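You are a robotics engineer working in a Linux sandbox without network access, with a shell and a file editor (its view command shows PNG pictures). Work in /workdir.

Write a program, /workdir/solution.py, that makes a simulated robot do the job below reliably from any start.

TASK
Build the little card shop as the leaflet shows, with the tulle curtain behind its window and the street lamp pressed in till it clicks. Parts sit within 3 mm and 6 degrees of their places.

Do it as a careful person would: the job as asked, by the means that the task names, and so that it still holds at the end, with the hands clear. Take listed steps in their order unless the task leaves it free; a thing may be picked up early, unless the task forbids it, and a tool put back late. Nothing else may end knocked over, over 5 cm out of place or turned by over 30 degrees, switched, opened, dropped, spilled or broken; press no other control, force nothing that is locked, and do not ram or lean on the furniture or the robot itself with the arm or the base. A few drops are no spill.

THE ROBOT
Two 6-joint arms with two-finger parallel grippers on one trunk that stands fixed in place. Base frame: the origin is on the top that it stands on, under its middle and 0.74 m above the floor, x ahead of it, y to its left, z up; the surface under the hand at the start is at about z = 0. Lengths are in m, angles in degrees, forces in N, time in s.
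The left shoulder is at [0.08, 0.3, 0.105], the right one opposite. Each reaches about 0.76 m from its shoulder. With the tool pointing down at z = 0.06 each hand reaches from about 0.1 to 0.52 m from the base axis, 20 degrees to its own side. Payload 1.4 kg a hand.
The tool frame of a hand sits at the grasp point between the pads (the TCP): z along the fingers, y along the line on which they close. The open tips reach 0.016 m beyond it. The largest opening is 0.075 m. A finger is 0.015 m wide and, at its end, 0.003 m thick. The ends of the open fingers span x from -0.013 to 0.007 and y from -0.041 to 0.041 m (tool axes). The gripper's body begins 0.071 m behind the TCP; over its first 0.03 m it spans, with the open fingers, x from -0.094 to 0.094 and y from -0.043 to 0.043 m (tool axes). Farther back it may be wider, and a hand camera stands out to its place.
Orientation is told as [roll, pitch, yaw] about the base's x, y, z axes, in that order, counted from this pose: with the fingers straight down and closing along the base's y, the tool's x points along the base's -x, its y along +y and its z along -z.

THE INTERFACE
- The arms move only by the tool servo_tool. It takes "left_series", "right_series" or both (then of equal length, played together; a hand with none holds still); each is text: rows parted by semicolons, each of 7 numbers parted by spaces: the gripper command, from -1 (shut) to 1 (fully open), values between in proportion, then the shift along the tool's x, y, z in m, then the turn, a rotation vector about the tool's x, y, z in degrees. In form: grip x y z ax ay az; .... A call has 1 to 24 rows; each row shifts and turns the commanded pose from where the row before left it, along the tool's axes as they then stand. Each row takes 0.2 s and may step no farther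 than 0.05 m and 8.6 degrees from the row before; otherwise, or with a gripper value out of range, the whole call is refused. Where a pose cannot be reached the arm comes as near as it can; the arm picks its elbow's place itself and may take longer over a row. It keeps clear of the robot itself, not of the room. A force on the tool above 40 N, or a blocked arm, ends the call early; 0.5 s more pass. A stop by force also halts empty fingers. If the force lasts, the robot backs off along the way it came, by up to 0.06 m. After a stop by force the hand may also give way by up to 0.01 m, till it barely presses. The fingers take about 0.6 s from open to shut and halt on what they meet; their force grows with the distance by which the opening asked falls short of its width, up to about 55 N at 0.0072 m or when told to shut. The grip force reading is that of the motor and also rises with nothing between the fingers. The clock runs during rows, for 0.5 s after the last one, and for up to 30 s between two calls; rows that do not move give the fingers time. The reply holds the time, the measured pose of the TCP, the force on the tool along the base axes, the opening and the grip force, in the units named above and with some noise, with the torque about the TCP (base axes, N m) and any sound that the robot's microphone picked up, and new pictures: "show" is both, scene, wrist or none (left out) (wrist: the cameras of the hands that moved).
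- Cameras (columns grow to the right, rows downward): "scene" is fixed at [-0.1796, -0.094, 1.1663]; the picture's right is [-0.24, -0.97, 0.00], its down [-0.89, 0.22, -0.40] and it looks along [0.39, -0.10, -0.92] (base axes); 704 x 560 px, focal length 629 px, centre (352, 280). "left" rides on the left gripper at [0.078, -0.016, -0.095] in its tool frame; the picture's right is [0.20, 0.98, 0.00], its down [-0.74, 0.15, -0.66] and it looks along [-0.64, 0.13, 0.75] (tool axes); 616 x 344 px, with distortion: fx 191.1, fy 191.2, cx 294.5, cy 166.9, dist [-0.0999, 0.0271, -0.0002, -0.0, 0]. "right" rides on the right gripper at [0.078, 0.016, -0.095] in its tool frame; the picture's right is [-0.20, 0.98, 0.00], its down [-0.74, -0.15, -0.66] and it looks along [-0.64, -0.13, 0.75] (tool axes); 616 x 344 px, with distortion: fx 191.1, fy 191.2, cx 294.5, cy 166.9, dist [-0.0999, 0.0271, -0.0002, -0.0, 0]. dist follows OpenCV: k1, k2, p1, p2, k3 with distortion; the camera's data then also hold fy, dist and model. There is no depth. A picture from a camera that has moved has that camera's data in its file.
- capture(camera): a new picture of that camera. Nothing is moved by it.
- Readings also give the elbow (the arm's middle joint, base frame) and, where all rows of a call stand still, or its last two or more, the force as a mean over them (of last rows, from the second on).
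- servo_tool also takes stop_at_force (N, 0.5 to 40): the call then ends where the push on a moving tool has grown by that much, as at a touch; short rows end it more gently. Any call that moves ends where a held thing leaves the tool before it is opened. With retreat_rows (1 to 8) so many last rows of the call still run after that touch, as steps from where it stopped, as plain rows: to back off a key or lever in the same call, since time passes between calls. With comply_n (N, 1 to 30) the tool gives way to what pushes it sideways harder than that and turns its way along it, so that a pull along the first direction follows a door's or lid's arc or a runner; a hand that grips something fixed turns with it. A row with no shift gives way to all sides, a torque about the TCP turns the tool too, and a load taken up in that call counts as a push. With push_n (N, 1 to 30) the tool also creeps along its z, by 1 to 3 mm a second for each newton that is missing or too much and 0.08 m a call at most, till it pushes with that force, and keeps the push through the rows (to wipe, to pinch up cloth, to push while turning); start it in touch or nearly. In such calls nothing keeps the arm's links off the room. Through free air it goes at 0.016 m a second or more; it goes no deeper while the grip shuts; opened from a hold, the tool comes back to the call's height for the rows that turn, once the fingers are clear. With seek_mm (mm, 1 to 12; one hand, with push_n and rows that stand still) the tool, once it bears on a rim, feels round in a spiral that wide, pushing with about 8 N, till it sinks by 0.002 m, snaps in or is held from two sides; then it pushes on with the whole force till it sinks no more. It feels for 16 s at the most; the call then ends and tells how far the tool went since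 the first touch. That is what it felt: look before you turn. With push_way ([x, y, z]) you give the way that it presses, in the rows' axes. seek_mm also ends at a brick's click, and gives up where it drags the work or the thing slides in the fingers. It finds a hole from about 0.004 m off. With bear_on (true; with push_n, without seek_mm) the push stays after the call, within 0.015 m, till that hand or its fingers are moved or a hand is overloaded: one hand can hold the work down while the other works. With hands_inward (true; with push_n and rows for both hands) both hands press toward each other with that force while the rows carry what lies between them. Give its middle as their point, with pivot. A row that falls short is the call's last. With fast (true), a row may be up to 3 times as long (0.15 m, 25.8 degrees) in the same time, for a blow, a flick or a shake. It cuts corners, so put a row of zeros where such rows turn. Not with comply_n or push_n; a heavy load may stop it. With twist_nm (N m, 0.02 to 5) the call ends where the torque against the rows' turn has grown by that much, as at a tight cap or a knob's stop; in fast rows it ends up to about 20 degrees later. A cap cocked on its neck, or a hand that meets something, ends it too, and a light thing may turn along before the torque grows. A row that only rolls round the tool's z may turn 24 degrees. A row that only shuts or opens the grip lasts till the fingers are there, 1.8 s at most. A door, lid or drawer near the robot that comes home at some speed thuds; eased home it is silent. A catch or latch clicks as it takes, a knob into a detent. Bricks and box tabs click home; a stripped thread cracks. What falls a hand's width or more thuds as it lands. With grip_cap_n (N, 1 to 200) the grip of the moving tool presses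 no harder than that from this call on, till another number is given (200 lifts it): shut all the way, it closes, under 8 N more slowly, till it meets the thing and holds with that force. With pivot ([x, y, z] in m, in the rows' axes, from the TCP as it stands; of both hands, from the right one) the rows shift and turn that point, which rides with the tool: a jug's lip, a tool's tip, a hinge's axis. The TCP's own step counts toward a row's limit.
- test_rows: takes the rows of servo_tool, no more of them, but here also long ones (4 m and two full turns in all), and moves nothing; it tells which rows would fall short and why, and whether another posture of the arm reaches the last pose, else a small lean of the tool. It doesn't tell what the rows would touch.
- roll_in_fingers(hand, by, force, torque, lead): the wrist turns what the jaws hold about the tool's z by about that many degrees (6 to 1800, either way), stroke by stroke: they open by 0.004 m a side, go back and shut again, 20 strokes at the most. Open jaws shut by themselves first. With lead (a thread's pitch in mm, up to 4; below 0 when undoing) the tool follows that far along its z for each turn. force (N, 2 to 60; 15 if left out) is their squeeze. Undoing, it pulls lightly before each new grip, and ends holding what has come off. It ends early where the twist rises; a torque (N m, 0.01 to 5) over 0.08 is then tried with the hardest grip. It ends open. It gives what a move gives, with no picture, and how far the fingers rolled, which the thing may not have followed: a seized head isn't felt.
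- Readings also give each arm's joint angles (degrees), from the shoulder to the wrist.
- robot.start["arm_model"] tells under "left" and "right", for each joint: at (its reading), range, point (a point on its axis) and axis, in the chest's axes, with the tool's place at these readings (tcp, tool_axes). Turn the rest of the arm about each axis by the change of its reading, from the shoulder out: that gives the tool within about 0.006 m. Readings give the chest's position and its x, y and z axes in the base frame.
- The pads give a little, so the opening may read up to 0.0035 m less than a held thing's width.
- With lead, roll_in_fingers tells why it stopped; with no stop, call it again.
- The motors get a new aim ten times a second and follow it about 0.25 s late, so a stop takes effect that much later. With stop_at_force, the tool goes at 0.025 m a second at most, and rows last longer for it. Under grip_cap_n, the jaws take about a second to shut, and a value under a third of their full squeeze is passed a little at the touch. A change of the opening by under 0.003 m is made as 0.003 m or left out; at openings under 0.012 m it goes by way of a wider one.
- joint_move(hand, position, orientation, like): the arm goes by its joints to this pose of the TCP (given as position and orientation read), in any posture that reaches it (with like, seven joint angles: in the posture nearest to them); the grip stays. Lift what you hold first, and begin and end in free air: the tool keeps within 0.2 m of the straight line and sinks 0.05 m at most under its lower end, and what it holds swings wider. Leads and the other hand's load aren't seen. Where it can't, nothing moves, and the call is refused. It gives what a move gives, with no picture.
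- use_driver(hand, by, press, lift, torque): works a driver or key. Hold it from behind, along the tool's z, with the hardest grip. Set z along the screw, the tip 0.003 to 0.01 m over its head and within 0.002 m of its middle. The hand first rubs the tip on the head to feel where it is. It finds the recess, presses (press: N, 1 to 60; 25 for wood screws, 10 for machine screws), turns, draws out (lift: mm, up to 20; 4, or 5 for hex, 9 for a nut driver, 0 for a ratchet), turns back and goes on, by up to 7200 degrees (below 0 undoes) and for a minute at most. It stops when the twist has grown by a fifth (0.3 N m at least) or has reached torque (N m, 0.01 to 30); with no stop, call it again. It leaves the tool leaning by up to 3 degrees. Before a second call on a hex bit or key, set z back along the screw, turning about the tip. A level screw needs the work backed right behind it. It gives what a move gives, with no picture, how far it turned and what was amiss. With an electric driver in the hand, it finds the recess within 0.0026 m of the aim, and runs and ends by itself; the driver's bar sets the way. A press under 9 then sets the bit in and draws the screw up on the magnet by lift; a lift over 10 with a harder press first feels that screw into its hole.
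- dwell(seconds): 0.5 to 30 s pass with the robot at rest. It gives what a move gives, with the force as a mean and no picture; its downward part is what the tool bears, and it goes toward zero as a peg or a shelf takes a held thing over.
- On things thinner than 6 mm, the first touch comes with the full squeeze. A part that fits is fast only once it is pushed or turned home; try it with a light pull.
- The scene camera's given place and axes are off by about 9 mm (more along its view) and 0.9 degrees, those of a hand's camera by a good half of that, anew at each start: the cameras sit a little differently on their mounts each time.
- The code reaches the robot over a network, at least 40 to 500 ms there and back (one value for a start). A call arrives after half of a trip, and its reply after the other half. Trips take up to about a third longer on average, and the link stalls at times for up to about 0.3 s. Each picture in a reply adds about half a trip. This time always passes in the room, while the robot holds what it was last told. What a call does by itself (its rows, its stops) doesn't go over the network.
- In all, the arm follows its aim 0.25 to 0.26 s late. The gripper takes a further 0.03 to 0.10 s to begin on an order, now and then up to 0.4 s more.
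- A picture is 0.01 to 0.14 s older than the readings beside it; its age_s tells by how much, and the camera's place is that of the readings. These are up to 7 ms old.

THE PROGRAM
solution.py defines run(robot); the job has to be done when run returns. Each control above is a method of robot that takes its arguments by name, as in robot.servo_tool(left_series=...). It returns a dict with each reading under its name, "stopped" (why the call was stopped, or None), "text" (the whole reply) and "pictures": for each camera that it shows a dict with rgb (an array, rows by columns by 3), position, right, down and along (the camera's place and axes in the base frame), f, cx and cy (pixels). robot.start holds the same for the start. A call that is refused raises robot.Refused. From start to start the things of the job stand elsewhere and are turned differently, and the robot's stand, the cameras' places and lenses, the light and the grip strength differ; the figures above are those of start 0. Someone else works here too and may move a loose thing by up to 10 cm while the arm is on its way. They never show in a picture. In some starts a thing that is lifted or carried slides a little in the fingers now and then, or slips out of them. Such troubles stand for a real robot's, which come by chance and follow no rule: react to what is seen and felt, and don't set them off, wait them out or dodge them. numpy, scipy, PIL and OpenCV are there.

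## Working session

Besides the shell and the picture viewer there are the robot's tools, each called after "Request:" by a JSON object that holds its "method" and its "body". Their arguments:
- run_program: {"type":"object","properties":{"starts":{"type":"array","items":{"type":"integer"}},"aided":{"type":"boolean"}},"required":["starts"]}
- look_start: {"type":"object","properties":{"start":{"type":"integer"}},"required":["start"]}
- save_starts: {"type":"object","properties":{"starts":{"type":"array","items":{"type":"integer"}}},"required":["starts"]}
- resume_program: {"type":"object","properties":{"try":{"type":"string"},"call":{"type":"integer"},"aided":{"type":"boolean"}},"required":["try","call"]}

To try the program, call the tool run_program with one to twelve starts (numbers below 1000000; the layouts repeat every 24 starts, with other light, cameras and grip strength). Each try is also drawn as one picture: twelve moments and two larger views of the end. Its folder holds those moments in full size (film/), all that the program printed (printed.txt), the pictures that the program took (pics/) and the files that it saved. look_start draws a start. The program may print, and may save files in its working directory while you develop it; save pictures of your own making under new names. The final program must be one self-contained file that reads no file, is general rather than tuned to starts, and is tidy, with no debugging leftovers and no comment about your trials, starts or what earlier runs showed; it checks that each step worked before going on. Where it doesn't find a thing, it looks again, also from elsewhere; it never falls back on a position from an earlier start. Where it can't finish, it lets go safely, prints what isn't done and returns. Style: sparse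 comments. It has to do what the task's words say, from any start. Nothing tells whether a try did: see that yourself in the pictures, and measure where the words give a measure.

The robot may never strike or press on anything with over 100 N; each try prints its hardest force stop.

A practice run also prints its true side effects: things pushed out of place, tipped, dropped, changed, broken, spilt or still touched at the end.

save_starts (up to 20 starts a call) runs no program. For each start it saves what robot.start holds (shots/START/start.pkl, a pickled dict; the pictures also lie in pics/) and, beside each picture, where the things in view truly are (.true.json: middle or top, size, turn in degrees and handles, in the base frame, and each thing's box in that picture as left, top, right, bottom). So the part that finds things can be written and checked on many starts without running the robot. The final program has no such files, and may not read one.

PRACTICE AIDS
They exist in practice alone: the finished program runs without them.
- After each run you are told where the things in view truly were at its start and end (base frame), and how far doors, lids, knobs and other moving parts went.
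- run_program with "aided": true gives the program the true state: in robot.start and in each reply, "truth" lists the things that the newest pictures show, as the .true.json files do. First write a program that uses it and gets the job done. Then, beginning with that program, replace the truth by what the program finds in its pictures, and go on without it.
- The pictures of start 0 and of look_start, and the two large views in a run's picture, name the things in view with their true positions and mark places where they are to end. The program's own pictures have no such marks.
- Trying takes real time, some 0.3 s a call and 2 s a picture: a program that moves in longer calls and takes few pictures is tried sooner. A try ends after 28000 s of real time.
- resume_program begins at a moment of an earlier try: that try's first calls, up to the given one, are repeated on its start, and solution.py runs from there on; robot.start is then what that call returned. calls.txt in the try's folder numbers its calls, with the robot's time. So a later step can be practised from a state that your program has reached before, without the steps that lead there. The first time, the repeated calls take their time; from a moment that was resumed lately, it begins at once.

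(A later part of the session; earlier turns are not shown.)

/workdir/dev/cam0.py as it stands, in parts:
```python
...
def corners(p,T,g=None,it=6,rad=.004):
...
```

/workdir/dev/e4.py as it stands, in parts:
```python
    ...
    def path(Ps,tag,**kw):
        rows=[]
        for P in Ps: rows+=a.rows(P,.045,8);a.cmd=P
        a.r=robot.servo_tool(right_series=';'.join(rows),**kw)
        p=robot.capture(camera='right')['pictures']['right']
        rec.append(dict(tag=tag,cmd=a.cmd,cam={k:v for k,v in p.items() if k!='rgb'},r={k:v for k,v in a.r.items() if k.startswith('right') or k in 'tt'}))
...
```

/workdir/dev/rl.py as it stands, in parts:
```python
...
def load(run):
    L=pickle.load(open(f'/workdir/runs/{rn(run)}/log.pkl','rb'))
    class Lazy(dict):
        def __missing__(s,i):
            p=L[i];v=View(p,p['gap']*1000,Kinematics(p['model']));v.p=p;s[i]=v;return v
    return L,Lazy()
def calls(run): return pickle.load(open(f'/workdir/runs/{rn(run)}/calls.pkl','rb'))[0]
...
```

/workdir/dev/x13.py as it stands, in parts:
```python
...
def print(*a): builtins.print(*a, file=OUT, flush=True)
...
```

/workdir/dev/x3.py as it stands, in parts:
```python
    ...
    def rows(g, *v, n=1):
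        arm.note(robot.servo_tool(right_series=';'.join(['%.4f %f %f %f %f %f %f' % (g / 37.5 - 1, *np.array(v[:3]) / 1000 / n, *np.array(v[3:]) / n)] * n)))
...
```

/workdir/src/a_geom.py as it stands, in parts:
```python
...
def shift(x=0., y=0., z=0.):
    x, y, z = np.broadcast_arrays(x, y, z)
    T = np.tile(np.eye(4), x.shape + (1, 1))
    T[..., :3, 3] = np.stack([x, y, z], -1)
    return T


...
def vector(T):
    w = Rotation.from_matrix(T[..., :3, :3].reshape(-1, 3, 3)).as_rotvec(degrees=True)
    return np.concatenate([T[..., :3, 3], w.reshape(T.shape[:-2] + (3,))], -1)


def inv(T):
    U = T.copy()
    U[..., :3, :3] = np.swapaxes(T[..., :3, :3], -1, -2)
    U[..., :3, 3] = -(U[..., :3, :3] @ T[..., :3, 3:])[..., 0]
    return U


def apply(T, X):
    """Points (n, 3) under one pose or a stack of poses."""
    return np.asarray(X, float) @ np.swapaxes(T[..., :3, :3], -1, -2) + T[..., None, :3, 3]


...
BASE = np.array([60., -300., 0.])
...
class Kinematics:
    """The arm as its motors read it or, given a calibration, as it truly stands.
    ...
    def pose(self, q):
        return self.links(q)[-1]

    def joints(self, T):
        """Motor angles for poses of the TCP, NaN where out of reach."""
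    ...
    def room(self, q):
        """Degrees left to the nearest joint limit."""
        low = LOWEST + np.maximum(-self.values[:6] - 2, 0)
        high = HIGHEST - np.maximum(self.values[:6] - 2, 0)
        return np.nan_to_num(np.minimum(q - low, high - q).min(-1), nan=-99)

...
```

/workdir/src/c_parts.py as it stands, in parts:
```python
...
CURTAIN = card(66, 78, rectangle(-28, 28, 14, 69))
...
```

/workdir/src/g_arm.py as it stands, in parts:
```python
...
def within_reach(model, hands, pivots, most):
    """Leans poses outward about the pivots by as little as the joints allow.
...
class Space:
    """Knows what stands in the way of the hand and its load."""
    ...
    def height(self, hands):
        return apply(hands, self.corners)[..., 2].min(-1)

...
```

```bash
cd /workdir && for s in 4 6 23 9; do echo "=== $s"; grep -n -B7 -A3 -E "did not get|no way up|out of reach" runs/026_start$s/dev.txt | cut -c1-260 | head -64; done
```

```text
=== 4
24-   plinth [ 331.65 -335.15    0.43  174.59] [101.   272.39  83.7   77.     7.16]
25-   lower -2 [-0.55  0.24 -0.86 -0.07 -0.08  0.08] F [-1.1, 0.3, 1.7]
26-   press 6 [ 0.03  0.57 -1.57  0.02 -0.09 -0.07] F [-3.2, 0.8, 6.4]
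27- examine counter 0.55 [-0.5 -0.8  0.1  0.5 -0.2  0.2] TRUE [   0.8     1.24   -0.   -180.  ] tilt 0
28-== dress form cost 0.3 tilt -5 [ 0.  0. 54.] to [26. 14. 16.] pic 45 call 126
29-   locate dress form 45 0.70 [  89.59 -415.7     0.25   -0.  ]
30-   locate dress form 46 0.72 [  89.69 -415.66    0.24   -0.  ]
31:   !! call 131 None ["right hand out of reach, approached as far as the arm can: row 4 (row 4: the arm would meet the robot's body; short by 0.007 m and 0.0 degrees)"]
32:dress form: the hand did not get where it was sent
33:dress form: the hand did not get where it was sent
34:   !! call 134 None ['right hand out of reach, approached as far as the arm can: row 1 (row 1: joint 4 at its end (1 is at the shoulder); short by 0.012 m and 0.0 degrees)']
35-== dress form cost 1.0 tilt 15 [ 0.  0. 54.] to [26. 14. 16.] pic 47 call 154
36:   !! call 155 None ['right hand out of reach, approached as far as the arm can: row 1 (row 1: joint 4 at its end (1 is at the shoulder); short by 0.003 m and 2.0 degrees)']
37:dress form: the hand did not get where it was sent
38:   !! call 157 None ['right hand out of reach, approached as far as the arm can: row 6 (row 6: joint 4 at its end (1 is at the shoulder); short by 0.005 m and 7.0 degrees)']
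39-== dress form cost 0.0 tilt -0 [ 0.  0. 54.] to [26. 14. 16.] pic 47 call 159
40:   !! call 160 None ['right hand out of reach, approached as far as the arm can: row 4 (row 4: joint 4 at its end (1 is at the shoulder); short by 0.004 m and 6.0 degrees)']
41:dress form: the hand did not get where it was sent
42:   !! call 162 None ['right hand out of reach, approached as far as the arm can: row 10 (row 10: joint 4 at its end (1 is at the shoulder); short by 0.003 m and 3.0 degrees)']
43-== dress form cost 0.0 tilt -0 [ 0.  0. 54.] to [26. 14. 16.] pic 47 call 163
44:   !! call 164 None ['right hand out of reach, approached as far as the arm can: row 1 (row 1: joint 4 at its end (1 is at the shoulder); short by 0.003 m and 3.0 degrees)']
45:dress form: the hand did not get where it was sent
46:   !! call 165 None ['right hand out of reach, approached as far as the arm can: row 1 (row 1: joint 4 at its end (1 is at the shoulder); short by 0.007 m and 3.0 degrees)']
47-== dress form cost 1.8 tilt 30 [ 0.  0. 54.] to [26. 14. 16.] pic 47 call 200
48-   locate dress form 47 0.63 [  89.97 -413.93    0.29   -0.  ]
49-   locate dress form 48 0.59 [  89.87 -414.04    0.32   -0.  ]
50:   !! call 205 None ["right hand out of reach, approached as far as the arm can: row 6 (row 6: the arm would meet the robot's body; short by 0.008 m and 0.0 degrees)"]
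51-   take [-2.73 -0.46 10.09 -0.95  0.13 -0.03] [-2.73 -0.46 10.09 -0.95  0.13 -0.03]
52-   gap 17.6 force 54 call 211
53-   plinth [ 330.42 -335.71    0.04  174.84] [ 94.   462.29 184.18  99.     4.85]
--
135-   press 6 [-0.25 -0.48 -0.4  -0.77 -0.41 -0.05] F [2.9, 2.4, 6.6]
136- examine right wall 0.51 [ 0.  -0.   0.   0.  -0.   0.3] TRUE [-1.22 -0.01 -0.   -0.  ] tilt 0
137-== gate cost 2.3 tilt -30 [ 0.  0. 60.] to [-38. -39.  16.] pic 93 call 492
138-   locate rack 93 0.29 [ 289.31 -127.6     0.35  -94.63]
139-gate: the rack is not where it was
140-   search rack 0.58 0.23 tilt 0
141-   search rack 0.47 0.16 tilt 0
142:gate: the hand did not get where it was sent
143-   search rack 0.52 0.18 tilt 0
144-   search rack 0.65 0.17 tilt 0
145-   search rack 0.52 0.38 tilt 0
--
155-   lower -2 [-3.99 -0.51 -1.55 -0.12  0.22  0.12] F [-0.7, 1.3, 2.3]
156-   press 6 [-21.49  -1.22 -15.92  -0.33   3.43   0.28] F [0.7, 0.8, 1.2]
157-   wedge [-21.37  -1.38 -14.68  -0.11   3.22   5.71] F [0.0, -0.2, -0.8]
158-   locate plinth 143 0.59 [ 330.71 -337.17    0.13  176.41]
159-   plinth [ 330.69 -336.98   -0.59  176.28] [ 53.   195.06  95.06  45.     9.05]
160- examine gate 0.27 [ 1.8  0.9 -0.  -3.7  0.5 -0.4] TRUE [ 207.26 -216.82   -2.    -90.  ] tilt 5
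161-gate: the gate is not where it was
162:gate: the hand did not get where it was sent
163-   search gate 0.00 0.00 tilt 0
164-   search gate 0.00 0.00 tilt 0
165-   search gate 0.00 0.00 tilt 0
166-   search gate 0.00 0.00 tilt 0
167-gate: the gate is nowhere to be seen
168:gate: the hand did not get where it was sent
169-TROUBLE the gate could not be set in
=== 6
12-   locate left pot 28 0.51 [ 286.57 -515.03    0.07    0.  ]
13-   locate right pot 30 0.53 [ 345.77 -522.02    0.2     0.  ]
14-   locate lamp 32 0.55 [ 245.74 -645.68    0.06    0.  ]
15-   locate roof 34 0.67 [ 381.42 -680.51    2.57   82.82]
16-   locate chimney 36 0.68 [ 136.87 -522.56   -0.36   21.66]
17-== counter cost 2.0 tilt -0 [ 0.  0. 36.] to [-34.  34.  16.] pic 37 call 94
18-   locate counter 37 0.82 [ 157.47 -278.77   -0.11  147.89]
19:   !! call 98 None ["right hand out of reach, approached as far as the arm can: row 6 (row 6: the arm would meet the robot's body; short by 0.003 m and 0.0 degrees)"]
20-   locate counter 38 0.64 [ 158.27 -278.66   -0.1   147.44]
21:   !! call 100 None ["right hand out of reach, approached as far as the arm can: row 2 (row 2: the arm would meet the robot's body; short by 0.005 m and 0.0 degrees)"]
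22:counter: the hand did not get where it was sent
23:   !! call 102 None ['right hand out of reach, approached as far as the arm can: row 5 (row 5: joint 4 at its end (1 is at the shoulder); short by 0.003 m and 0.0 degrees)']
24:counter: the hand did not get where it was sent
25:   !! call 103 None ['right hand out of reach, approached as far as the arm can: row 1 (row 1: joint 4 at its end (1 is at the shoulder); short by 0.014 m and 0.0 degrees)']
26-== counter cost 5.0 tilt 10 [ 0.  0. 31.] to [ 126. -654.    0.] pic 39 call 111
27-   locate counter 39 0.73 [ 156.38 -278.16   -0.1   147.39]
28-   locate counter 40 0.68 [ 157.22 -278.31   -0.14  147.78]
--
95-   plinth [ 287.6  -325.38   -0.33  -88.9 ] [ 89.   502.   204.62  78.     4.9 ]
96-   plinth [ 287.71 -325.29    0.04  -88.87] [ 93.   502.24 192.45  77.     5.2 ]
97-   lower -2 [-0.55  0.52 -1.03  0.07  0.24  0.15] F [1.1, 0.5, 3.1]
98-   press 6 [ 0.72  0.93 -1.3  -0.03  0.05  0.24] F [-0.1, 0.6, 7.2]
99-   wedge [-0.3   0.32 -0.87  0.29  0.27 -2.53] F [-2.1, -0.5, 1.0]
100- examine curtain 0.59 [ 0.5  0.3 -0.6  0.   0.  -1.2] TRUE [-0.14 -0.45  0.   -1.  ] tilt 0
101-== rear wall cost 1.4 tilt -10 [ 0.  0. 56.] to [  0.  62. 101.] pic 104 call 374
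102:rear wall: the hand did not get where it was sent
103:rear wall: the hand did not get where it was sent
104:rear wall: the hand did not get where it was sent
105-== rear wall cost 1.5 tilt -10 [ 0.  0. 66.] to [  0.  62. 101.] pic 104 call 383
106:rear wall: the hand did not get where it was sent
107-== rear wall cost 1.6 tilt 5 [ 0.  0. 66.] to [  0.  62. 101.] pic 104 call 386
108-   locate rack 104 0.60 [306.91 -83.4    1.05 -86.75]
109-   locate rack 105 0.57 [306.71 -83.15   1.15 -86.74]
--
153-   lower -2 [-0.99 -0.08 -1.23 -0.22  0.11 -0.2 ] F [0.2, 1.1, 1.5]
154-   press 6 [-1.69  0.52 -1.5  -0.02  0.31 -0.2 ] F [0.3, -0.4, 8.2]
155-   wedge [-0.96  0.05 -1.28  0.21 -0.22  3.12] F [-2.0, 0.8, -0.8]
156- examine gate 0.57 [-1.1  1.1 -0.2  0.6 -0.2  0.9] TRUE [-0.37  0.32  0.    1.  ] tilt 0
157- examine curtain 0.63 [-0.1 -1.6 -1.1 -1.2 -0.3  0. ] TRUE [-0.26  0.1  -0.   -1.  ] tilt 0
158- examine gate 0.47 [-0.2 -0.   0.2  0.3 -0.1 -0.4] TRUE [-0.37  0.32  0.    1.  ] tilt 0
159-== front wall cost 4.0 tilt -0 [-17.   0.  58.] to [  0. -22. 101.] pic 143 call 552
160:front wall: the hand did not get where it was sent
161:   !! call 555 None ['right hand out of reach, approached as far as the arm can: row 1 (row 1: joint 4 at its end (1 is at the shoulder); short by 0.008 m and 1.0 degrees)']
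162-== front wall cost 5.7 tilt -0 [-17.   0.  67.] to [  0. -22. 101.] pic 143 call 556
163-   locate rack 143 0.61 [309.09 -83.48   0.88 -86.72]
164-   locate rack 144 0.61 [309.17 -83.65   0.96 -86.79]
=== 23
36-   lower -2 [-0.07 -1.    0.16 -0.27  0.09  0.  ] F [-0.7, -0.8, 2.8]
37-   press 6 [-0.58  0.08 -0.47 -0.16  0.27 -0.17] F [-0.3, 0.3, 8.5]
38- examine dress form 0.64 [ 1.3 -0.2  0.2  0.2  0.1 -0. ] TRUE [ 0.27  0.48 -0.   88.  ] tilt 0
39-== curtain cost 4.2 tilt 15 [18.  0. 77.] to [26. -8. 16.] pic 53 call 155
40-   locate rack 53 0.54 [ 263.3  -268.01    0.53  -86.79]
41-   locate rack 54 0.52 [ 263.58 -269.1     0.81  -86.92]
42-   take [-1.41  0.24 -0.03  0.24  0.09  0.14] [-1.21  0.   -0.03  0.    0.07  0.  ]
43:curtain: no way up for the hand
44:curtain: no way up for the hand
45:curtain: no way up for the hand
46:curtain: no way up for the hand
47:curtain: no way up for the hand
48:curtain: no way up for the hand
49-TROUBLE the curtain could not be set in
=== 9
101-   press 6 [-0.25  0.48 -0.16 -0.1  -0.25 -0.01] F [-1.9, 0.7, 4.9]
102- examine left wall 0.65 [-0.  -0.2  0.   0.2  0.  -0.4] TRUE [-0.44 -0.46  0.   -0.  ] tilt 0
103-== right wall cost 5.6 tilt -5 [ 0.  0. 77.] to [ 72.  20. 101.] pic 111 call 369
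104-   locate rack 111 0.65 [ 302.39 -204.78    1.09  -83.53]
105-   locate rack 112 0.63 [ 302.61 -204.7     1.19  -83.55]
106-   take [-0.85  1.04 -0.9   0.09 -0.05  0.15] [-1.35  0.   -0.91  0.   -0.04 -0.  ]
107-   gap 2.0 force 49 call 381
108:right wall: out of reach
109:right wall: out of reach
110:right wall: out of reach
111:right wall: out of reach
112:right wall: out of reach
113:right wall: out of reach
114-TROUBLE the right wall could not be set in
```

```bash
cd /workdir && cat > /tmp/d1.py <<'E'
import sys;sys.path.insert(0,'/workdir/dev')
from rl import *
run=sys.argv[1];a,b=int(sys.argv[2]),int(sys.argv[3])
C=calls(run)
for c in C:
    if a<=c['n']<=b:
        print(c['n'],c['kind'][:5],'q',np.round(c.get('q',c['joints']),1),'aim-q',np.round(c['aim']-c['q'],1) if 'aim' in c else '','sag',np.round(c.get('sag',0),1),'F',c['force'],(c['extra'] or [''])[0][-90:])
E
python /tmp/d1.py 26_6 94 112; echo; python /tmp/d1.py 26_6 368 388;  echo; python /tmp/d1.py 26_6 549 557; echo; python /tmp/d1.py 26_4 126 136
```

```text
95 servo q [-63.7 -37.8   0.  128.6  76.4  74.4  65.5] aim-q  sag 0 F [0.6, 0.7, -0.3] 
96 servo q [ -0.  -26.7 124.3  84.3  87.9  33.4] aim-q [ 0.6  0.1  0.4  0.2  0.6 -0.1] sag [-0.1 -0.  -0.2  0.2  0.  -0.2] F [1.2, -1.1, 0.5] 
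98 servo q [  0.2 -29.9 140.9  70.2  88.1  32.8] aim-q [-0.7 -0.9  1.4 -0.6  0.1 -1. ] sag [-0.3  0.2 -0.1  0.1 -0.1 -0.2] F [1.0, 0.3, 1.5]  can: row 6 (row 6: the arm would meet the robot's body; short by 0.003 m and 0.0 degrees)
100 servo q [  0.  -29.  142.5  68.2  88.1  32.6] aim-q [-1.1  0.2  5.3 -5.1  0.  -1. ] sag [ 0.2  0.4 -0.6  0.3 -0.1  0.3] F [0.4, 0.7, 0.1]  can: row 2 (row 2: the arm would meet the robot's body; short by 0.005 m and 0.0 degrees)
101 servo q [  0.6 -29.  138.5  72.5  88.   32.6] aim-q [-0.8 -0.4  4.6 -4.6  0.2 -0.3] sag [ 0.2  0.4 -0.6  0.3 -0.1  0.3] F [-1.0, -1.6, -2.2] 
102 servo q [  1.9 -24.7 119.3  87.4  88.1  33.7] aim-q [-0.4 -1.2  4.5 -3.   0.  -0.3] sag [ 0.2  0.4 -0.6  0.3 -0.1  0.3] F [-1.2, -0.3, -2.5] row 5 (row 5: joint 4 at its end (1 is at the shoulder); short by 0.003 m and 0.0 degrees)
103 servo q [  2.  -24.3 118.9  87.4  88.   33.8] aim-q [-0.2 -0.7  1.  -0.4  0.2 -0.4] sag [ 0.2  0.4 -0.6  0.3 -0.1  0.3] F [-0.7, -0.3, -1.2] row 1 (row 1: joint 4 at its end (1 is at the shoulder); short by 0.014 m and 0.0 degrees)
112 servo q [ -5.2 -19.4 120.9  87.2  83.3  27.4] aim-q [-0.7 -0.4  1.8 -1.  -0.  -0.9] sag [ 0.2  0.4 -0.6  0.3 -0.1  0.3] F [-1.5, 1.3, 1.1] 

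369 servo q [ -5.6 -12.3 110.   70.1  77.5 -97.3] aim-q [-0.8 -1.3  1.  -0.8 -0.6 -0.8] sag [ 0.5  0.8 -1.6  0.6  0.   0.5] F [-2.0, -0.4, -2.3] 
371 servo q [-37.6 -27.    0.  118.2  67.8  66.9 -25.5] aim-q  sag 0 F [0.8, -0.2, 1.0] 
372 servo q [-69.2 -42.4   0.  131.   65.9  56.9  46.5] aim-q  sag 0 F [0.8, -0.5, 0.3] 
373 servo q [-87.7 -51.9 141.1  64.7  50.7  89.2] aim-q [-3.1  1.3  0.8  0.7 -1.3 -3.5] sag [ 0.6  0.8 -1.5  0.5  0.1  0.5] F [-1.9, 0.6, 2.3] 
375 servo q [-31.2  -8.3   0.   99.4  74.3  63.6  15.8] aim-q  sag 0 F [-0.9, 0.7, -1.7] 
376 servo q [ 25.6  34.5   0.   55.4  86.3  77.3 -56.8] aim-q  sag 0 F [-1.2, -0.7, -0.4] 
377 servo q [ 30.4  38.4  51.3  87.4  78.3 -62.8] aim-q [ 0.1 -1.5  3.9 -2.1  0.2 -0.1] sag [ 2.  -0.7 -0.8  0.5  0.6  2.5] F [-5.3, -3.7, -1.8] 
378 servo q [ 28.7  40.1  49.3  88.1  78.1 -64.8] aim-q [-0.3 -1.   2.9 -1.3 -0.4 -0.4] sag [ 2.  -0.7 -0.8  0.5  0.6  2.5] F [-0.3, 0.8, -0.2] 
379 servo q [ 26.8  40.2  48.5  87.8  77.9 -66.9] aim-q [-0.1 -2.3  4.5 -2.5 -0.3 -0.4] sag [ 2.  -0.7 -0.8  0.5  0.6  2.5] F [3.6, 1.3, 1.4] 
380 servo q [ 25.   40.6  48.3  87.6  77.6 -69.1] aim-q [-0.2  0.3  1.  -0.3 -0.3 -0.2] sag [ 2.  -0.7 -0.8  0.5  0.6  2.5] F [-1.4, -0.1, -0.6] 
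381 servo q [ 23.2  41.3  47.1  87.6  77.3 -71.4] aim-q [-0.2 -2.8  4.8 -2.7 -0.3 -0.2] sag [ 2.  -0.7 -0.8  0.5  0.6  2.5] F [-2.0, -1.1, -2.1] 
382 servo q [ 21.4  41.9  46.4  87.7  77.1 -73.5] aim-q [-0.2  0.1  1.5 -0.6 -0.4 -0.4] sag [ 2.  -0.7 -0.8  0.5  0.6  2.5] F [-1.9, -0.6, -0.2] 
383 servo q [ 19.8  42.   44.9  88.   76.9 -75.6] aim-q [-0.3 -2.2  4.8 -2.7 -0.4 -0.3] sag [ 2.  -0.7 -0.8  0.5  0.6  2.5] F [-6.0, -1.3, -2.8] 
384 servo q [ 18.2  42.1  44.5  87.2  76.8 -77.5] aim-q [-0.4 -2.4  4.8 -2.4 -0.4 -0.6] sag [ 2.  -0.  -1.3  0.9  0.6  2.5] F [-4.4, -0.8, -1.9] 
385 servo q [ 30.3  37.6  52.4  86.9  78.4 -62.7] aim-q [ 0.4 -2.5  4.2 -2.4  0.2  0.7] sag [ 2.   0.5 -1.8  0.9  0.6  2.5] F [-1.2, -1.2, -1.4] 
386 servo q [ 28.5  38.1  50.9  87.8  78.2 -65. ] aim-q [-0.2 -1.   3.2 -1.9 -0.4 -0.2] sag [ 2.   0.5 -1.8  0.9  0.6  2.5] F [-3.0, -1.0, -1.3] 
387 servo q [22.7 31.8  0.  60.9 84.  81.5 73.3] aim-q  sag 0 F [3.6, 1.7, 0.9] 
388 servo q [ 22.1  29.5  67.8  82.9  82.8 108.9] aim-q [-0.4 -2.2  3.3 -1.9 -0.1  0.1] sag [ 2.   0.5 -1.8  0.9  0.6  2.5] F [0.8, 0.0, 0.0] 

549 servo q [ -1.3 -19.8   0.  114.6  75.5  79.9 -44.2] aim-q  sag 0 F [2.2, 0.7, 1.5] 
550 servo q [-49.9 -34.9   0.  129.   71.9  55.5  27.8] aim-q  sag 0 F [1.0, 0.1, 1.2] 
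551 servo q [-74.5 -43.2 141.4  69.4  42.7  64.3] aim-q [-3.6  1.1  1.1  1.9 -1.  -4.6] sag [-0.3  1.  -2.   0.8  0.  -0.2] F [0.7, 0.7, 1.7] 
553 servo q [-5.4  4.1  0.  92.2 80.  69.5 -6.4] aim-q  sag 0 F [-1.9, -0.5, -2.3] 
554 servo q [ 40.8  34.6  59.1  87.8  87.2 -53.1] aim-q [ 0.4 -1.3  3.3 -1.8  0.3 -0. ] sag [ 1.9 -0.6 -1.2  0.8  0.4  2.8] F [1.5, 0.6, -0.2] 
555 servo q [ 40.   34.9  59.   87.6  87.1 -54.7] aim-q [-1.2  0.3  1.3 -0.6 -0.2 -1.3] sag [ 1.9 -0.6 -1.2  0.8  0.4  2.8] F [1.8, 2.3, 0.8] row 1 (row 1: joint 4 at its end (1 is at the shoulder); short by 0.008 m and 1.0 degrees)
556 servo q [ 39.4  34.   60.6  85.8  87.2 -55.9] aim-q [-1.4 -1.1  1.9 -0.9 -0.5 -1.6] sag [ 1.9 -0.6 -1.2  0.8  0.4  2.8] F [4.8, 3.8, 1.8] 
557 servo q [ 38.6  33.9  59.   87.2  87.1 -57.3] aim-q [-1.2 -0.9  1.3 -0.8 -0.3 -1.5] sag [ 1.9  0.2 -1.3  0.7  0.4  2.8] F [-0.2, 1.3, -1.2] 

127 servo q [-81.5 -28.3 122.1  80.2  94.5  41.8] aim-q [ 0.1 -0.2  0.6  0.1  0.4  0.8] sag [0.1 0.1 0.3 0.1 0.1 0.1] F [1.5, -1.3, 1.7] 
129 servo q [-82.1 -31.5 132.2  74.   94.5  41.1] aim-q [ 0.1 -0.2  0.7 -0.7 -0.   0.3] sag [-0.1 -0.1  0.   0.1  0.  -0.2] F [0.4, -1.6, 1.1] 
131 servo q [-82.4 -30.9 136.8  69.3  94.6  40.9] aim-q [-0.8  1.3  5.2 -6.3 -0.2 -0.7] sag [-0.1 -0.1 -0.1  0.3  0.  -0.2] F [0.0, -1.0, 0.4]  can: row 4 (row 4: the arm would meet the robot's body; short by 0.007 m and 0.0 degrees)
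132 servo q [-82.1 -30.9 132.5  74.2  94.6  41.2] aim-q [-0.2  0.1  4.5 -5.2 -0.  -0.1] sag [-0.1 -0.1 -0.1  0.3  0.  -0.2] F [-1.2, 0.1, -1.3] 
133 servo q [-80.7 -26.3 116.8  85.6  94.7  42.4] aim-q [-0.4 -0.4  5.3 -4.8 -0.1 -0.2] sag [-0.1 -0.1 -0.1  0.3  0.  -0.2] F [-0.4, 1.3, -2.2] 
134 servo q [-80.6 -25.9 114.4  87.4  94.6  42.7] aim-q [ 0.  -0.3  2.5 -2.1  0.1 -0.1] sag [-0.1 -0.1 -0.1  0.3  0.  -0.2] F [1.1, -0.1, -0.7] row 1 (row 1: joint 4 at its end (1 is at the shoulder); short by 0.012 m and 0.0 degrees)
```

```bash
cd /workdir && ls dev/*.py runs/025*; grep -l test_rows dev/*.py; sed -n 88,97p runs/026_start6/calls.txt | cut -c1-300; cat dev/x9.py | head -60; head -c 2500 runs/025_*/dev.txt
```

```text
dev/base0.py
dev/cam0.py
dev/d9.py
dev/e1.py
dev/e2.py
dev/e3.py
dev/e4.py
dev/e5.py
dev/ed.py
dev/hook.py
dev/lib.py
dev/resume.py
dev/rl.py
dev/sheet.py
dev/sum.py
dev/x1.py
dev/x10.py
dev/x11.py
dev/x12.py
dev/x13.py
dev/x14.py
dev/x2.py
dev/x3.py
dev/x4.py
dev/x5.py
dev/x6.py
dev/x7.py
dev/x8.py
dev/x9.py

runs/025_start2:
calls.txt
film
film.png
pics
printed.txt
rows.pkl
solution.py
dev/e5.py
dev/hook.py
dev/x7.py
dev/x9.py
88 215.8 s servo_tool
89 216.1 s capture
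90 221.8 s servo_tool
91 227.3 s servo_tool
92 229.7 s servo_tool
93 229.9 s capture
94 230.7 s test_rows
95 236.3 s servo_tool
96 241.5 s servo_tool
97 241.7 s capture

import pickle, time
def run(robot):
    arm = Arm(robot); out = []; t0 = time.time(); k0 = int(abs(robot.start['right_position'][0]) * 1e5)
    for r in (64, 70, 76, 84):
      for side, tilt, back, z in grid(range(0, 360, 30), span(50, 10), (0, 8), (56,)):
        T = shift(*BASE) @ turn('z', 24) @ shift(r, 0, z) @ turn('z', side) @ turn('y', tilt) @ DOWN @ shift(z=-back)
        q = MOTORS.joints(T)
        if MOTORS.room(q) < 1 or Space(MOTORS, [], 34).height(T) < 9: continue
        c = Space(MOTORS, [], 34).from_foot(T[None])[0]
        if c < -22: continue
        mid = np.r_[q[0], 25, 100, 55, q[4:]]
        path = np.vstack([np.linspace(arm.q, mid, 8), np.linspace(mid, q, 9)[1:]])
        try: text = robot.test_rows(right_series=';'.join(servo_rows(path, 34)))['text']
        except robot.Refused as e: text = 'REFUSED ' + str(e)
        out.append((r, side, tilt, back, c, q, text))
    pickle.dump(out, open('rows.pkl', 'wb'))head: cannot open 'runs/025_*/dev.txt' for reading: No such file or directory
```

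```bash
cd /workdir && cat > /tmp/d2.py <<'E'
import sys;sys.path.insert(0,'/workdir/dev')
from rl import *
R=pickle.load(open('/workdir/runs/025_start2/rows.pkl','rb'))
print(len(R))
seen=set()
for r in R:
    import re
    k=re.sub(r'[\d.]+','#',r[6])
    if k not in seen: seen.add(k);print(r[:5],np.round(r[5]),r[6][:400])
for r in R:
    if 'short' not in r[6]: print(r[:4],'%.0f'%r[4],np.round(r[5]),end=' | ')
E
python /tmp/d2.py | cut -c1-3500
```

```text
407
(64, np.float64(0.0), np.float64(-10.0), np.float64(8.0), np.float64(-16.366750389528704)) [ 24. -51. 146.  75.  90.  -0.] right hand would fall short: row 13, 14, 15 (row 13: the arm would meet the robot's body; short by 0.013 m and 0.0 degrees; no clear posture reaches the last pose from here)
(64, np.float64(0.0), np.float64(0.0), np.float64(8.0), np.float64(-1.0)) [ 24. -38. 144.  75.  90.   0.] right hand would fall short: row 14, 15 (row 14: the arm would meet the robot's body; short by 0.032 m and 0.0 degrees; no clear posture reaches the last pose from here)
(64, np.float64(0.0), np.float64(30.0), np.float64(0.0), np.float64(4.282646301687151)) [ 24.  -3. 137.  76.  90.   0.] right hand would fall short: row 15 (row 15: the arm would meet the robot's body; short by 0.032 m and 4.0 degrees; no clear posture reaches the last pose from here)
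(64, np.float64(30.0), np.float64(30.0), np.float64(8.0), np.float64(-1.3589176176306808)) [ 44.  -5. 137.  78.  95.  -9.] right hand would fall short: row 15 (row 15: the arm would meet the robot's body; short by 0.032 m and 4.0 degrees; no clear posture reaches the last pose from here; it does with the tool turned by [15.0, 21.0, -15.0] degrees about the base axes)
(64, np.float64(30.0), np.float64(40.0), np.float64(8.0), np.float64(-1.7420883548826822)) [ 45.   6. 134.  80.  96.  -7.] right hand would fall short: row 14, 15 (row 14: the arm would meet the robot's body; short by 0.005 m and 1.0 degrees; no clear posture reaches the last pose from here; it does with the tool turned by [14.0, 19.0, -19.0] degrees about the base axes)
(64, np.float64(90.0), np.float64(30.0), np.float64(0.0), np.float64(-19.21954364391786)) [ 86. -16. 147.  76. 103. -25.] right hand would fall short: row 10, 11, 12, 13, 14, 15 (row 10: the arm would meet the robot's body; short by 0.04 m and 4.0 degrees; no clear posture reaches the last pose from here)
(64, np.float64(90.0), np.float64(30.0), np.float64(8.0), np.float64(-16.549360542489836)) [ 87. -16. 145.  78. 103. -24.] right hand would fall short: row 9, 10, 11, 12, 13, 14, 15 (row 9: the arm would meet the robot's body; short by 0.013 m and 1.0 degrees; no clear posture reaches the last pose from here)
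(64, np.float64(90.0), np.float64(40.0), np.float64(0.0), np.float64(-14.865012952410837)) [ 90.  -4. 146.  76. 105. -19.] right hand would fall short: row 8, 9, 10, 11, 12, 13, 14, 15 (row 8: the arm would meet the robot's body; short by 0.016 m and 2.0 degrees; no clear posture reaches the last pose from here)
(64, np.float64(90.0), np.float64(50.0), np.float64(0.0), np.float64(-12.264315663412248)) [ 92.   8. 144.  76. 107. -15.] right hand would fall short: row 7, 8, 9, 10, 11, 12, 13, 14, 15 (row 7: the arm would meet the robot's body; short by 0.008 m and 2.0 degrees; no clear posture reaches the last pose from here)
(64, np.float64(330.0), np.float64(20.0), np.float64(0.0), np.float64(-3.347611840575297)) [  6. -16. 141.  75.  86.  11.] right hand would fall short: row 15 (row 15: the arm would meet the robot's body; short by 0.005 m and 0.0 degrees; no clear posture reaches the last pose from here; it does with the tool turned by [-9.0, 12.0, 4.0] degrees about the base axes)
(64, np.float64(330.0), np.float64(30.0), np.float64(0.0), np.float64(-5.222044034868318)) [  4.  -5. 139.  76.  85.   9.] every row is in reach
(64, np.float64(330.0), np.float64(40.0), np.float64(0.0), np.float64(-6.721368812257083)) [  3.   6. 136.  78.  84.   7.] right hand would fall short: row 15 (row 15: the arm would meet the robot's body; short by 0.005 m and 1.0 degrees; no clear posture reaches the last pose from here; it does with the tool turned by [-18.0, -19.0, 14.0] degrees about the base axes)
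(70, np.float64(30.0), np.float64(10.0), np.float64(8.0), np.float64(2.1306237200931832)) [ 39. -26. 141.  75.  93. -14.] right hand would fall short: row 14, 15 (row 14: the arm would meet the robot's body; short by 0.018 m and 1.0 degrees; no clear posture reaches the last pose from here; it does with the tool turned by [-5.0, 29.0, -4.0] degrees about the base axes)
(70, np.float64(330.0), np.float64(-10.0), np.float64(0.0), np.float64(-19.006348963815654)) [ 19. -49. 148.  72.  94.  25.] right hand would fall short: row 15 (row 15: the arm would meet the robot's body; short by 0.025 m and 1.0 degrees; no clear posture reaches the last pose from here; it does with the tool turned by [3.0, 30.0, 0.0] degrees about the base axes)
(76, np.float64(0.0), np.float64(-10.0), np.float64(8.0), np.float64(-17.731128928340297)) [ 24. -48. 146.  72.  90.   0.] right hand would fall short: row 13, 14, 15 (row 13: the arm would meet the robot's body; short by 0.008 m and 0.0 degrees; no clear posture reaches the last pose from here; it does with the tool turned by [-28.0, 11.0, -4.0] degrees about the base axes)
(76, np.float64(30.0), np.float64(0.0), np.float64(8.0), np.float64(-1.0000000000000142)) [ 35. -36. 143.  73.  90. -19.] right hand would fall short: row 14, 15 (row 14: the arm would meet the robot's body; short by 0.023 m and 0.0 degrees; no clear posture reaches the last pose from here; it does with the tool turned by [-5.0, 30.0, 0.0] degrees about the base axes)
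(76, np.float64(30.0), np.float64(20.0), np.float64(8.0), np.float64(9.438814047249508)) [ 41. -13. 137.  75.  94. -12.] right hand would fall short: row 15 (row 15: the arm would meet the robot's body; short by 0.028 m and 2.0 degrees; no clear posture reaches the last pose from here; it does with the tool turned by [-5.0, 29.0, -7.0] degrees about the base axes)
(84, np.float64(0.0), np.float64(-10.0), np.float64(8.0), np.float64(-19.09550746715189)) [ 24. -45. 145.  70.  90.  -0.] right hand would fall short: row 13, 14, 15 (row 13: the arm would meet the robot's body; short by 0.005 m and 0.0 degrees; no clear posture reaches the last pose from here; it does with the tool turned by [-27.0, -12.0, -5.0] degrees about the base axes)
(84, np.float64(0.0), np.float64(0.0), np.float64(0.0), np.float64(-9.0)) [ 24. -33. 143.  69.  90.   0.] right hand would fall short: row 14, 15 (row 14: the arm would meet the robot's body; short by 0.027 m and 0.0 degrees; no clear posture reaches the last pose from here; it does with the tool turned by [-27.0, -12.0, 0.0] degrees about the base axes)
(84, np.float64(30.0), np.float64(0.0), np.float64(0.0), np.float64(-9.000000000000014)) [ 34. -34. 144.  70.  90. -20.] right hand would fall short: row 14, 15 (row 14: the arm would meet the robot's body; short by 0.023 m and 0.0 degrees; no clear posture reaches the last pose from here; it does with the tool turned by [18.0, 24.0, 0.0] degrees about the base axes)
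(84, np.float64(120.0), np.float64(50.0), np.float64(0.0), np.float64(-19.986169986702606)) [111.  -0. 152.  73. 114. -22.] right hand would fall short: row 6, 7, 8, 9, 10, 11, 12, 13, 14, 15 (row 6: the arm would meet the robot's body; short by 0.01 m and 2.0 degrees; no clear posture reaches the last pose from here)
(64, np.float64(330.0), np.float64(30.0), np.float64(0.0)) -5 [  4.  -5. 139.  76.  85.   9.] | (64, np.float64(330.0), np.float64(30.0), np.float64(8.0)) -1 [  4.  -5. 137.  78.  85.   9.] | (64, np.float64(330.0), np.float64(40.0), np.float64(8.0)) -2 [  3.   6. 134.  80.  84.   7.] | (64, np.float64(330.0), np.float64(50.0), np.float64(8.0)) -2 [  2.  17. 131.  82.  84.   5.] | (70, np.float64(330.0), np.float64(20.0), np.float64(0.0)) 2 [  6. -15. 140.  74.  86.  12.] | (70, np.float64(330.0), np.float64(20.0), np.float64(8.0)) 5 [  6. -15. 138.  76.  86.  12.] | (70, np.float64(330.0), np.float64(30.0), np.float64(0.0)) 1 [  5.  -4. 137.  76.  85.   9.] | (70, np.float64(330.0), np.float64(30.0), np.float64(8.0)) 4 [  5.  -4. 136.  78.  85.   9.] | (70, np.float64(330.0), np.float64(40.0), np.float64(0.0)) -1 [  4.   7. 135.  78.  84.   8.] | (70, np.float64(330.0), np.float64(40.0), np.float64(8.0)) 4 [  4.   7. 133.  80.  84.   7.] | (70, np.float64(330.0), np.float64(50.0), np.float64(0.0)) -2 [  3.  17. 132.  80.  83.   6.] | (70, np.float64(330.0), np.float64(50.0), np.float64(8.0)) 4 [  3.  18. 130.  82.  83.   6.] | (76, np.float64(0.0), np.float64(40.0), np.float64(8.0)) 13 [ 24.  10. 130.  81.  90.   0.] | (76, np.float64(0.0), np.float64(50.0), np.float64(8.0)) 13 [ 24.  20. 127.  83.  90.   0.] | (76, np.float64(330.0), np.float64(10.0), np.float64(0.0)) -2 [  9. -24. 142.  72.  87.  15.] | (76, np.float64(330.0), np.float64(10.0), np.float64(8.0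)) 5 [  9. -25. 140.  74.  87.  15.] | (76, np.float64(330.0), np.float64(20.0), np.float64(0.0)) 5 [  7. -13. 139.  74.  86.  12.] | (76, np.float64(330.0), np.float64(20.0), np.float64(8.0)) 10 [  7. -13. 137.  75.  86.  12.] | (76, np.float64(330.0), np.float64(30.0), np.float64(0.0)) 5 [  5.  -2. 136.  76.  84.  10.] | (76, np.float64(330.0), np.float64(30.0), np.float64(8.0)) 8 [  5.  -2. 134.  77.  84.  10.] | (76, np.float64(330.0), np.float64(40.0), np.float64(0.0)) 5 [  4.   8. 133.  78.  83.   8.] | (76, np.float64(330.0), np.float64(40.0), np.float64(8.0)) 9 [  4.   8. 131.  80.  83.   8.] | (76, np.float64(330.0), np.float64(50.0), np.float64(0.0)) 3 [  4.  18. 131.  81.  83.   6.] | (76, np.float64(330.0), np.float64(50.0), np.float64(8.0)) 9 [  3.  18. 129.  83.  83.   6.] | (84, np.float64(0.0), np.float64(30.0), np.float64(8.0)) 21 [ 24.   1. 131.  78.  90.   0.] | (84, np.float64(0.0), np.float64(40.0), np.float64(0.0)) 17 [ 24.  11. 130.  79.  90.   0.] | (84, np.float64(0.0), np.float64(40.0), np.float64(8.0)) 19 [ 24.  11. 128.  81.  90.   0.] | (84, np.float64(0.0), np.float64(50.0), np.float64(0.0)) 14 [ 24.  21. 127.  82.  90.  -0.] | (84, np.float64(0.0), np.float64(50.0), np.float64(8.0)) 18 [ 24.  21. 125.  84.  90.  -0.] | (84, np.float64(300.0), np.float64(50.0), np.float64(0.0)) 8 [-16.  15. 134.  79.  75.  13.] | (84, np.float64(300.0), np.float64(50.0), np.float64(8.0)) 10 [-16.  16. 132.  80.  75.  13.] | (84, np.float64(330.0), np.float64(0.0), np.float64(0.0)) -9 [ 14. -34. 144.  70.  90.  20.] | (84, np.float64(330.0), np.float64(0.0), np.float64(8.0)) -1 [ 14. -34. 142.  72.  90.  20.] | (84, np.float64(330.0), np.float64(10.0), np.float64(0.0)) -0 [ 10. -22. 141.  71.  87.  16.] | (84, np.float64(330.0), np.float64(10.0), np.float64(8.0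)) 6 [ 10. -23. 139.  73.  87.  16.] | (84, np.float64(330.0), np.float64(20.0), np.float64(0.0)) 8 [  8. -11. 138.  73.  85.  13.] | (84, np.float64(330.0), np.float64(20.0), np.float64(8.0)) 13 [  8. -11. 136.
```

```bash
cd /workdir && for r in runs/01[0-9]_* runs/02[0-9]_* runs/03*; do f=$r/dev.txt; [ -f $f ] || f=$r/printed.txt; [ -f $f ] || continue; n=$(grep -c "^   gap " $f); d=$(grep -c "!! call.*left the tool" $f); s=$(grep -c SLID $f); echo "$(basename $r) $n $d $s"; done | awk '$2>0||$3>0{printf "%s:%s/%s/%s  ",$1,$2,$3,$4; N+=$2; D+=$3; S+=$4} END{print "\n",N,D,S}'; grep -h -B6 "!! call.*left the tool" runs/01[0-9]_*/dev.txt runs/02[0-6]_*/dev.txt | grep -E "^==|left the tool" | cut -c1-150
```

```text
021_start0:0/1/0  022_start7:0/1/0  022_start9:0/1/0  026_start15:12/0/1  026_start16:10/0/1  026_start2:1/0/0  026_start21:12/0/0  026_start23:2/0/0  026_start4:7/0/0  026_start6:14/0/5  026_start9:8/0/0  027_start8:0/1/0  028_start1:0/1/0  028_start16:0/1/0  028_start6:0/1/0  028_start9:0/1/0  029_start1:0/6/0  029_start6:0/1/0  029_start9:0/6/0  030_start1:0/7/0  030_start7:0/7/0  
 66 35 7
== sign cost 2.1 tilt 15 [ 0.  0. 34.] pic 155 call 552
   !! call 562 stopped in row 10 (right hand): the held thing left the tool; the commanded pose is now the measured one ['stopped in row 10 (right han
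   !! call 106 stopped in row 8 (right hand): the held thing left the tool; the commanded pose is now the measured one ['stopped in row 8 (right hand)grep: runs/01[0-9]_*/dev.txt: No such file or directory
```

```bash
cd /workdir && for r in runs/01[0-9]_* runs/02[0-9]_* runs/03*; do f=$r/dev.txt; [ -f $f ] || f=$r/printed.txt; [ -f $f ] || continue; n=$(grep -c "^==" $f); d=$(grep -c "left the tool" $f); echo "$(basename $r) $n $d"; done | awk '$2>0||$3>0{printf "%s:%s/%s ",$1,$2,$3; N+=$2; D+=$3} END{print "\n",N,D}' | sed 's/_start/_/g'; for r in 021_start0 022_start7 022_start9 027_start8 028_start1 028_start16 028_start6 028_start9; do echo "--- $r"; grep -B3 -A1 "!! call.*left the tool" runs/$r/dev.txt | cut -c1-140; done
```

```text
010_7:3/0 011_7:3/0 012_7:8/0 019_0:8/0 019_7:4/0 021_0:15/2 021_1:13/0 021_7:14/0 022_1:14/0 022_10:14/0 022_11:13/0 022_2:1/0 022_3:14/0 022_4:3/0 022_5:14/0 022_6:4/0 022_7:14/2 022_8:14/0 022_9:1/2 026_15:12/0 026_16:10/0 026_2:1/0 026_21:13/0 026_23:3/0 026_4:12/0 026_6:18/0 026_9:8/0 027_8:0/2 028_1:0/2 028_16:0/2 028_6:0/2 028_9:0/2 029_1:0/6 029_6:0/1 029_9:0/6 030_1:0/7 030_7:0/7 
 251 43
--- 021_start0
--- 022_start7
   locate rack 155 0.68 [ 331.71 -200.14    0.34  -90.21]
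   locate rack 156 0.67 [ 331.76 -201.75    0.26  -90.29]
   take [-0.41  0.12  0.34  0.03  0.11 -0.02] [-0.28  0.    0.34 -0.    0.11  0.  ]
   !! call 562 stopped in row 10 (right hand): the held thing left the tool; the commanded pose is now the measured one ['stopped in row 10 
sign: stopped in row 10 (right hand): the held thing left the tool; the commanded pose is now the measured one
--- 022_start9
 gap 19.1 force 50 call 102
   load 41 0.56 0.58 [-0.75  1.5   0.  ]
   plinth [ 207.84 -431.42    0.35   85.38] [ 70.   341.14  83.92  63.     5.13]
   !! call 106 stopped in row 8 (right hand): the held thing left the tool; the commanded pose is now the measured one ['stopped in row 8 (r
counter: stopped in row 8 (right hand): the held thing left the tool; the commanded pose is now the measured one
--- 027_start8
A calls 12 cap 5.6/2.9 [ 0.   0.1 -0.1] plinth -0  0(y+0.7 w+0)  4(y-2.3 w+0) 11(y-6.4 w+0) BUMP
B calls 11 cap 5.8/2.9 [ 0.2 -0.5  1. ] plinth 1  0(y+0.2 w+0)  0(y+0.2 w+0)  0(y+0.2 w+0) BUMP  0(y+0.2 w+0)  0(y+0.2 w+0)  0(y-0.3 w+1)
C calls 8 cap 6.8/2.9 [-2.1 -0.4  3.9] plinth -0  0(y-0.2 w+1)  0(y-0.3 w+1)  0(y-0.3 w+1) BUMP  0(y-0.3 w+1)  0(y-0.3 w+1)  0(y-0.2 w+1)
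   !! call 248 stopped in row 1 (right hand): the held thing left the tool; the commanded pose is now the measured one ['stopped in row 1 (r
CRASH Traceback (most recent call last):
--- 028_start1
F calls 10  gap 6.3 [-1.5 -0.4  1.7] pl 0  0(y+0.1 w+1)  1(y-0.9 w+1)  1(y-0.9 w+1) BUMP  0(y+0.1 w+1)
G calls 8 cap 5.3/2.7 gap 6.9 [-0.8 -0.1  1.2] pl 1  0(y-0.4 w+1)  0(y-0.3 w+1)  0(y-0.3 w+1) BUMP  0(y-0.3 w+0)
   !! call 201 stopped in row 5 (right hand): the held thing left the tool; the commanded pose is now the measured one ['stopped in row 5 (r
CRASH e "solution.py", line 947, in send
--- 028_start16
F calls 6  gap 6.5 [-0.7 -0.4  1.5] pl 1  0(y+0.5 w+1)  1(y-0.5 w+0)  1(y-0.5 w+0) BUMP 11(y-7.7 w+0)
G calls 8 cap 4.7/2.9 gap 6.8 [ 0.3 -0.3  2. ] pl 1  0(y+0.1 w+1)  1(y+1.0 w+0)  1(y+1.0 w+0) BUMP 11(y+7.1 w+0)
   !! call 194 stopped in row 4 (right hand): the held thing left the tool; the commanded pose is now the measured one ['stopped in row 4 (r
CRASH e "solution.py", line 947, in send
--- 028_start6
F calls 14  gap 6.4 [-0.1  0.3  2.2] pl 1  1(y-0.5 w+1)  1(y-0.5 w+1) 11(y+6.5 w+0) BUMP
G calls 9 cap 4.7/3.0 gap 6.0 [0.3 0.  2.2] pl 1  0(y+0.1 w+1)  0(y+1.1 w+1) 11(y+7.1 w+0) BUMP
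   !! call 191 stopped in row 5 (right hand): the held thing left the tool; the commanded pose is now the measured one ['stopped in row 5 (r
CRASH e "solution.py", line 947, in send
--- 028_start9
   !! call 161 stopped in row 3 (right hand): the held thing left the tool; the commanded pose is now the measured one ['stopped in row 3 (r
CRASH e "solution.py", line 947, in sendgrep: runs/021_start0/dev.txt: No such file or directory
```

```bash
cd /workdir && grep -B8 -A3 "left the tool" runs/021_start0/printed.txt | cut -c1-150 | head -30; cat > /tmp/d3.py <<'E'
import sys;sys.path.insert(0,'/workdir/dev')
from rl import *
L,V=load('26_23');C=calls('26_23');p=L[-1];m=Kinematics(p['model'])
print(p['q'],m.values[:6],m.room(p['q']));print([np.round(c['q'],1) for c in C[-9:-5] if 'q' in c])
T=m.pose(p['q']);print(vector(T), np.linalg.norm(T[:2,3]-BASE[:2]))
sp=Space(m,[(SH[n],U) for n,(U,l) in p['things'].items() if l is None],2,(CURTAIN,p['things']['curtain'][1]))
q=p['q'];foot=sp.corners[apply(T,sp.corners)[:,2].argmin()]
for k in range(9):
    U=shift(z=15)@T;q,l=within_reach(m,U,apply(U,[foot])[0],10);print(q,l,m.joints(U),sp.height(U))
    if np.isnan(q).any():break
    T=m.pose(q)
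L,V=load('26_9');p=L[-1];m=Kinematics(p['model']);loc=p['things']['right wall'][1];print(m.values[:6])
for h in (0,85,95,103):
    H=shift(z=h)@p['site']@inv(loc);print(h,m.joints(H),within_reach(m,H,(shift(z=h)@p['site'])[:3,3],6))
E
python /tmp/d3.py
```

```text
   press 14 [-0.    1.5  -0.76 -0.51  0.01 -0.08] F [0.9, 0.5, 10.9]
   press 20 [ 0.28  0.47 -2.06 -0.9  -0.3  -0.07] F [-0.5, -0.3, 16.4]
   press 26 [ 0.93 -1.1  -5.64 -1.19 -0.71 -0.07] F [1.0, -1.7, 21.9]
   press 32 [ 3.95 -1.11 -8.67 -1.48 -1.5   0.13] F [1.8, -1.8, 27.4]
 true (array([-79.44, -60.42,   8.  , 151.  ]), 0) want [-80. -60.   6.  75.] curtain 11 gate 3
== roof cost 1.5 tilt -30 [ 0.  0. 47.] pic 137 call 540
   locate roof 137 0.55 [ 380.2  -729.61   -0.84   74.95]
   locate roof 138 0.62 [ 378.63 -727.29    1.76   74.61]
   !! call 551 stopped in row 5 (right hand): the held thing left the tool; the commanded pose is now the measured one ['stopped in row 5 (right hand)
roof: stopped in row 5 (right hand): the held thing left the tool; the commanded pose is now the measured one
   search roof 0.81 0.65
   locate roof 146 0.76 [ 372.8  -729.27   -0.62   74.36]
== roof cost 1.5 tilt -30 [ 0.  0. 47.] pic 147 call 568
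[-48.36 -22.26 131.2   81.23  83.28  38.71] [-0.    0.36  0.24  1.67 -1.78 -0.96] 6.772607864642083
[array([-48.4, -21.6, 134.5,  77.5,  83.4,  38.6]), array([-48.6, -21.5, 134.5,  77.5,  83.4,  38.5]), array([-48.4, -21.6, 134.5,  77.5,  83.3,  38.6]), array([-48.4, -22.2, 131.2,  81.2,  83.3,  38.7])]
[ 154.99 -332.17  100.43 -115.99 -122.48  -15.23] 100.28882382143334
[-48.28 -22.47 127.91  84.71  83.27  38.79] 0.0 [-48.28 -22.47 127.91  84.71  83.27  38.79] 38.03341438680653
[nan nan nan nan nan nan] 0.0 [-48.2  -22.46 124.49  88.1   83.25  38.87] 53.028905746639495
[-0.    0.92 -0.38  1.49  0.06 -0.61]
0 [-19.51 -22.33 129.02  67.79  89.25 -13.25] (array([-19.51, -22.33, 129.02,  67.79,  89.25, -13.25]), np.float64(0.0))
85 [-19.28 -19.94 108.01  86.4   89.27 -13.01] (array([-19.28, -19.94, 108.01,  86.4 ,  89.27, -13.01]), np.float64(0.0))
95 [-19.25 -19.29 105.22  88.53  89.27 -12.99] (array([-19.16, -23.07, 107.3 ,  86.85,  89.34, -12.93]), np.float64(3.375))
103 [-19.23 -18.71 102.92  90.25  89.27 -12.96] (array([nan, nan, nan, nan, nan, nan]), np.float64(0.0))
```

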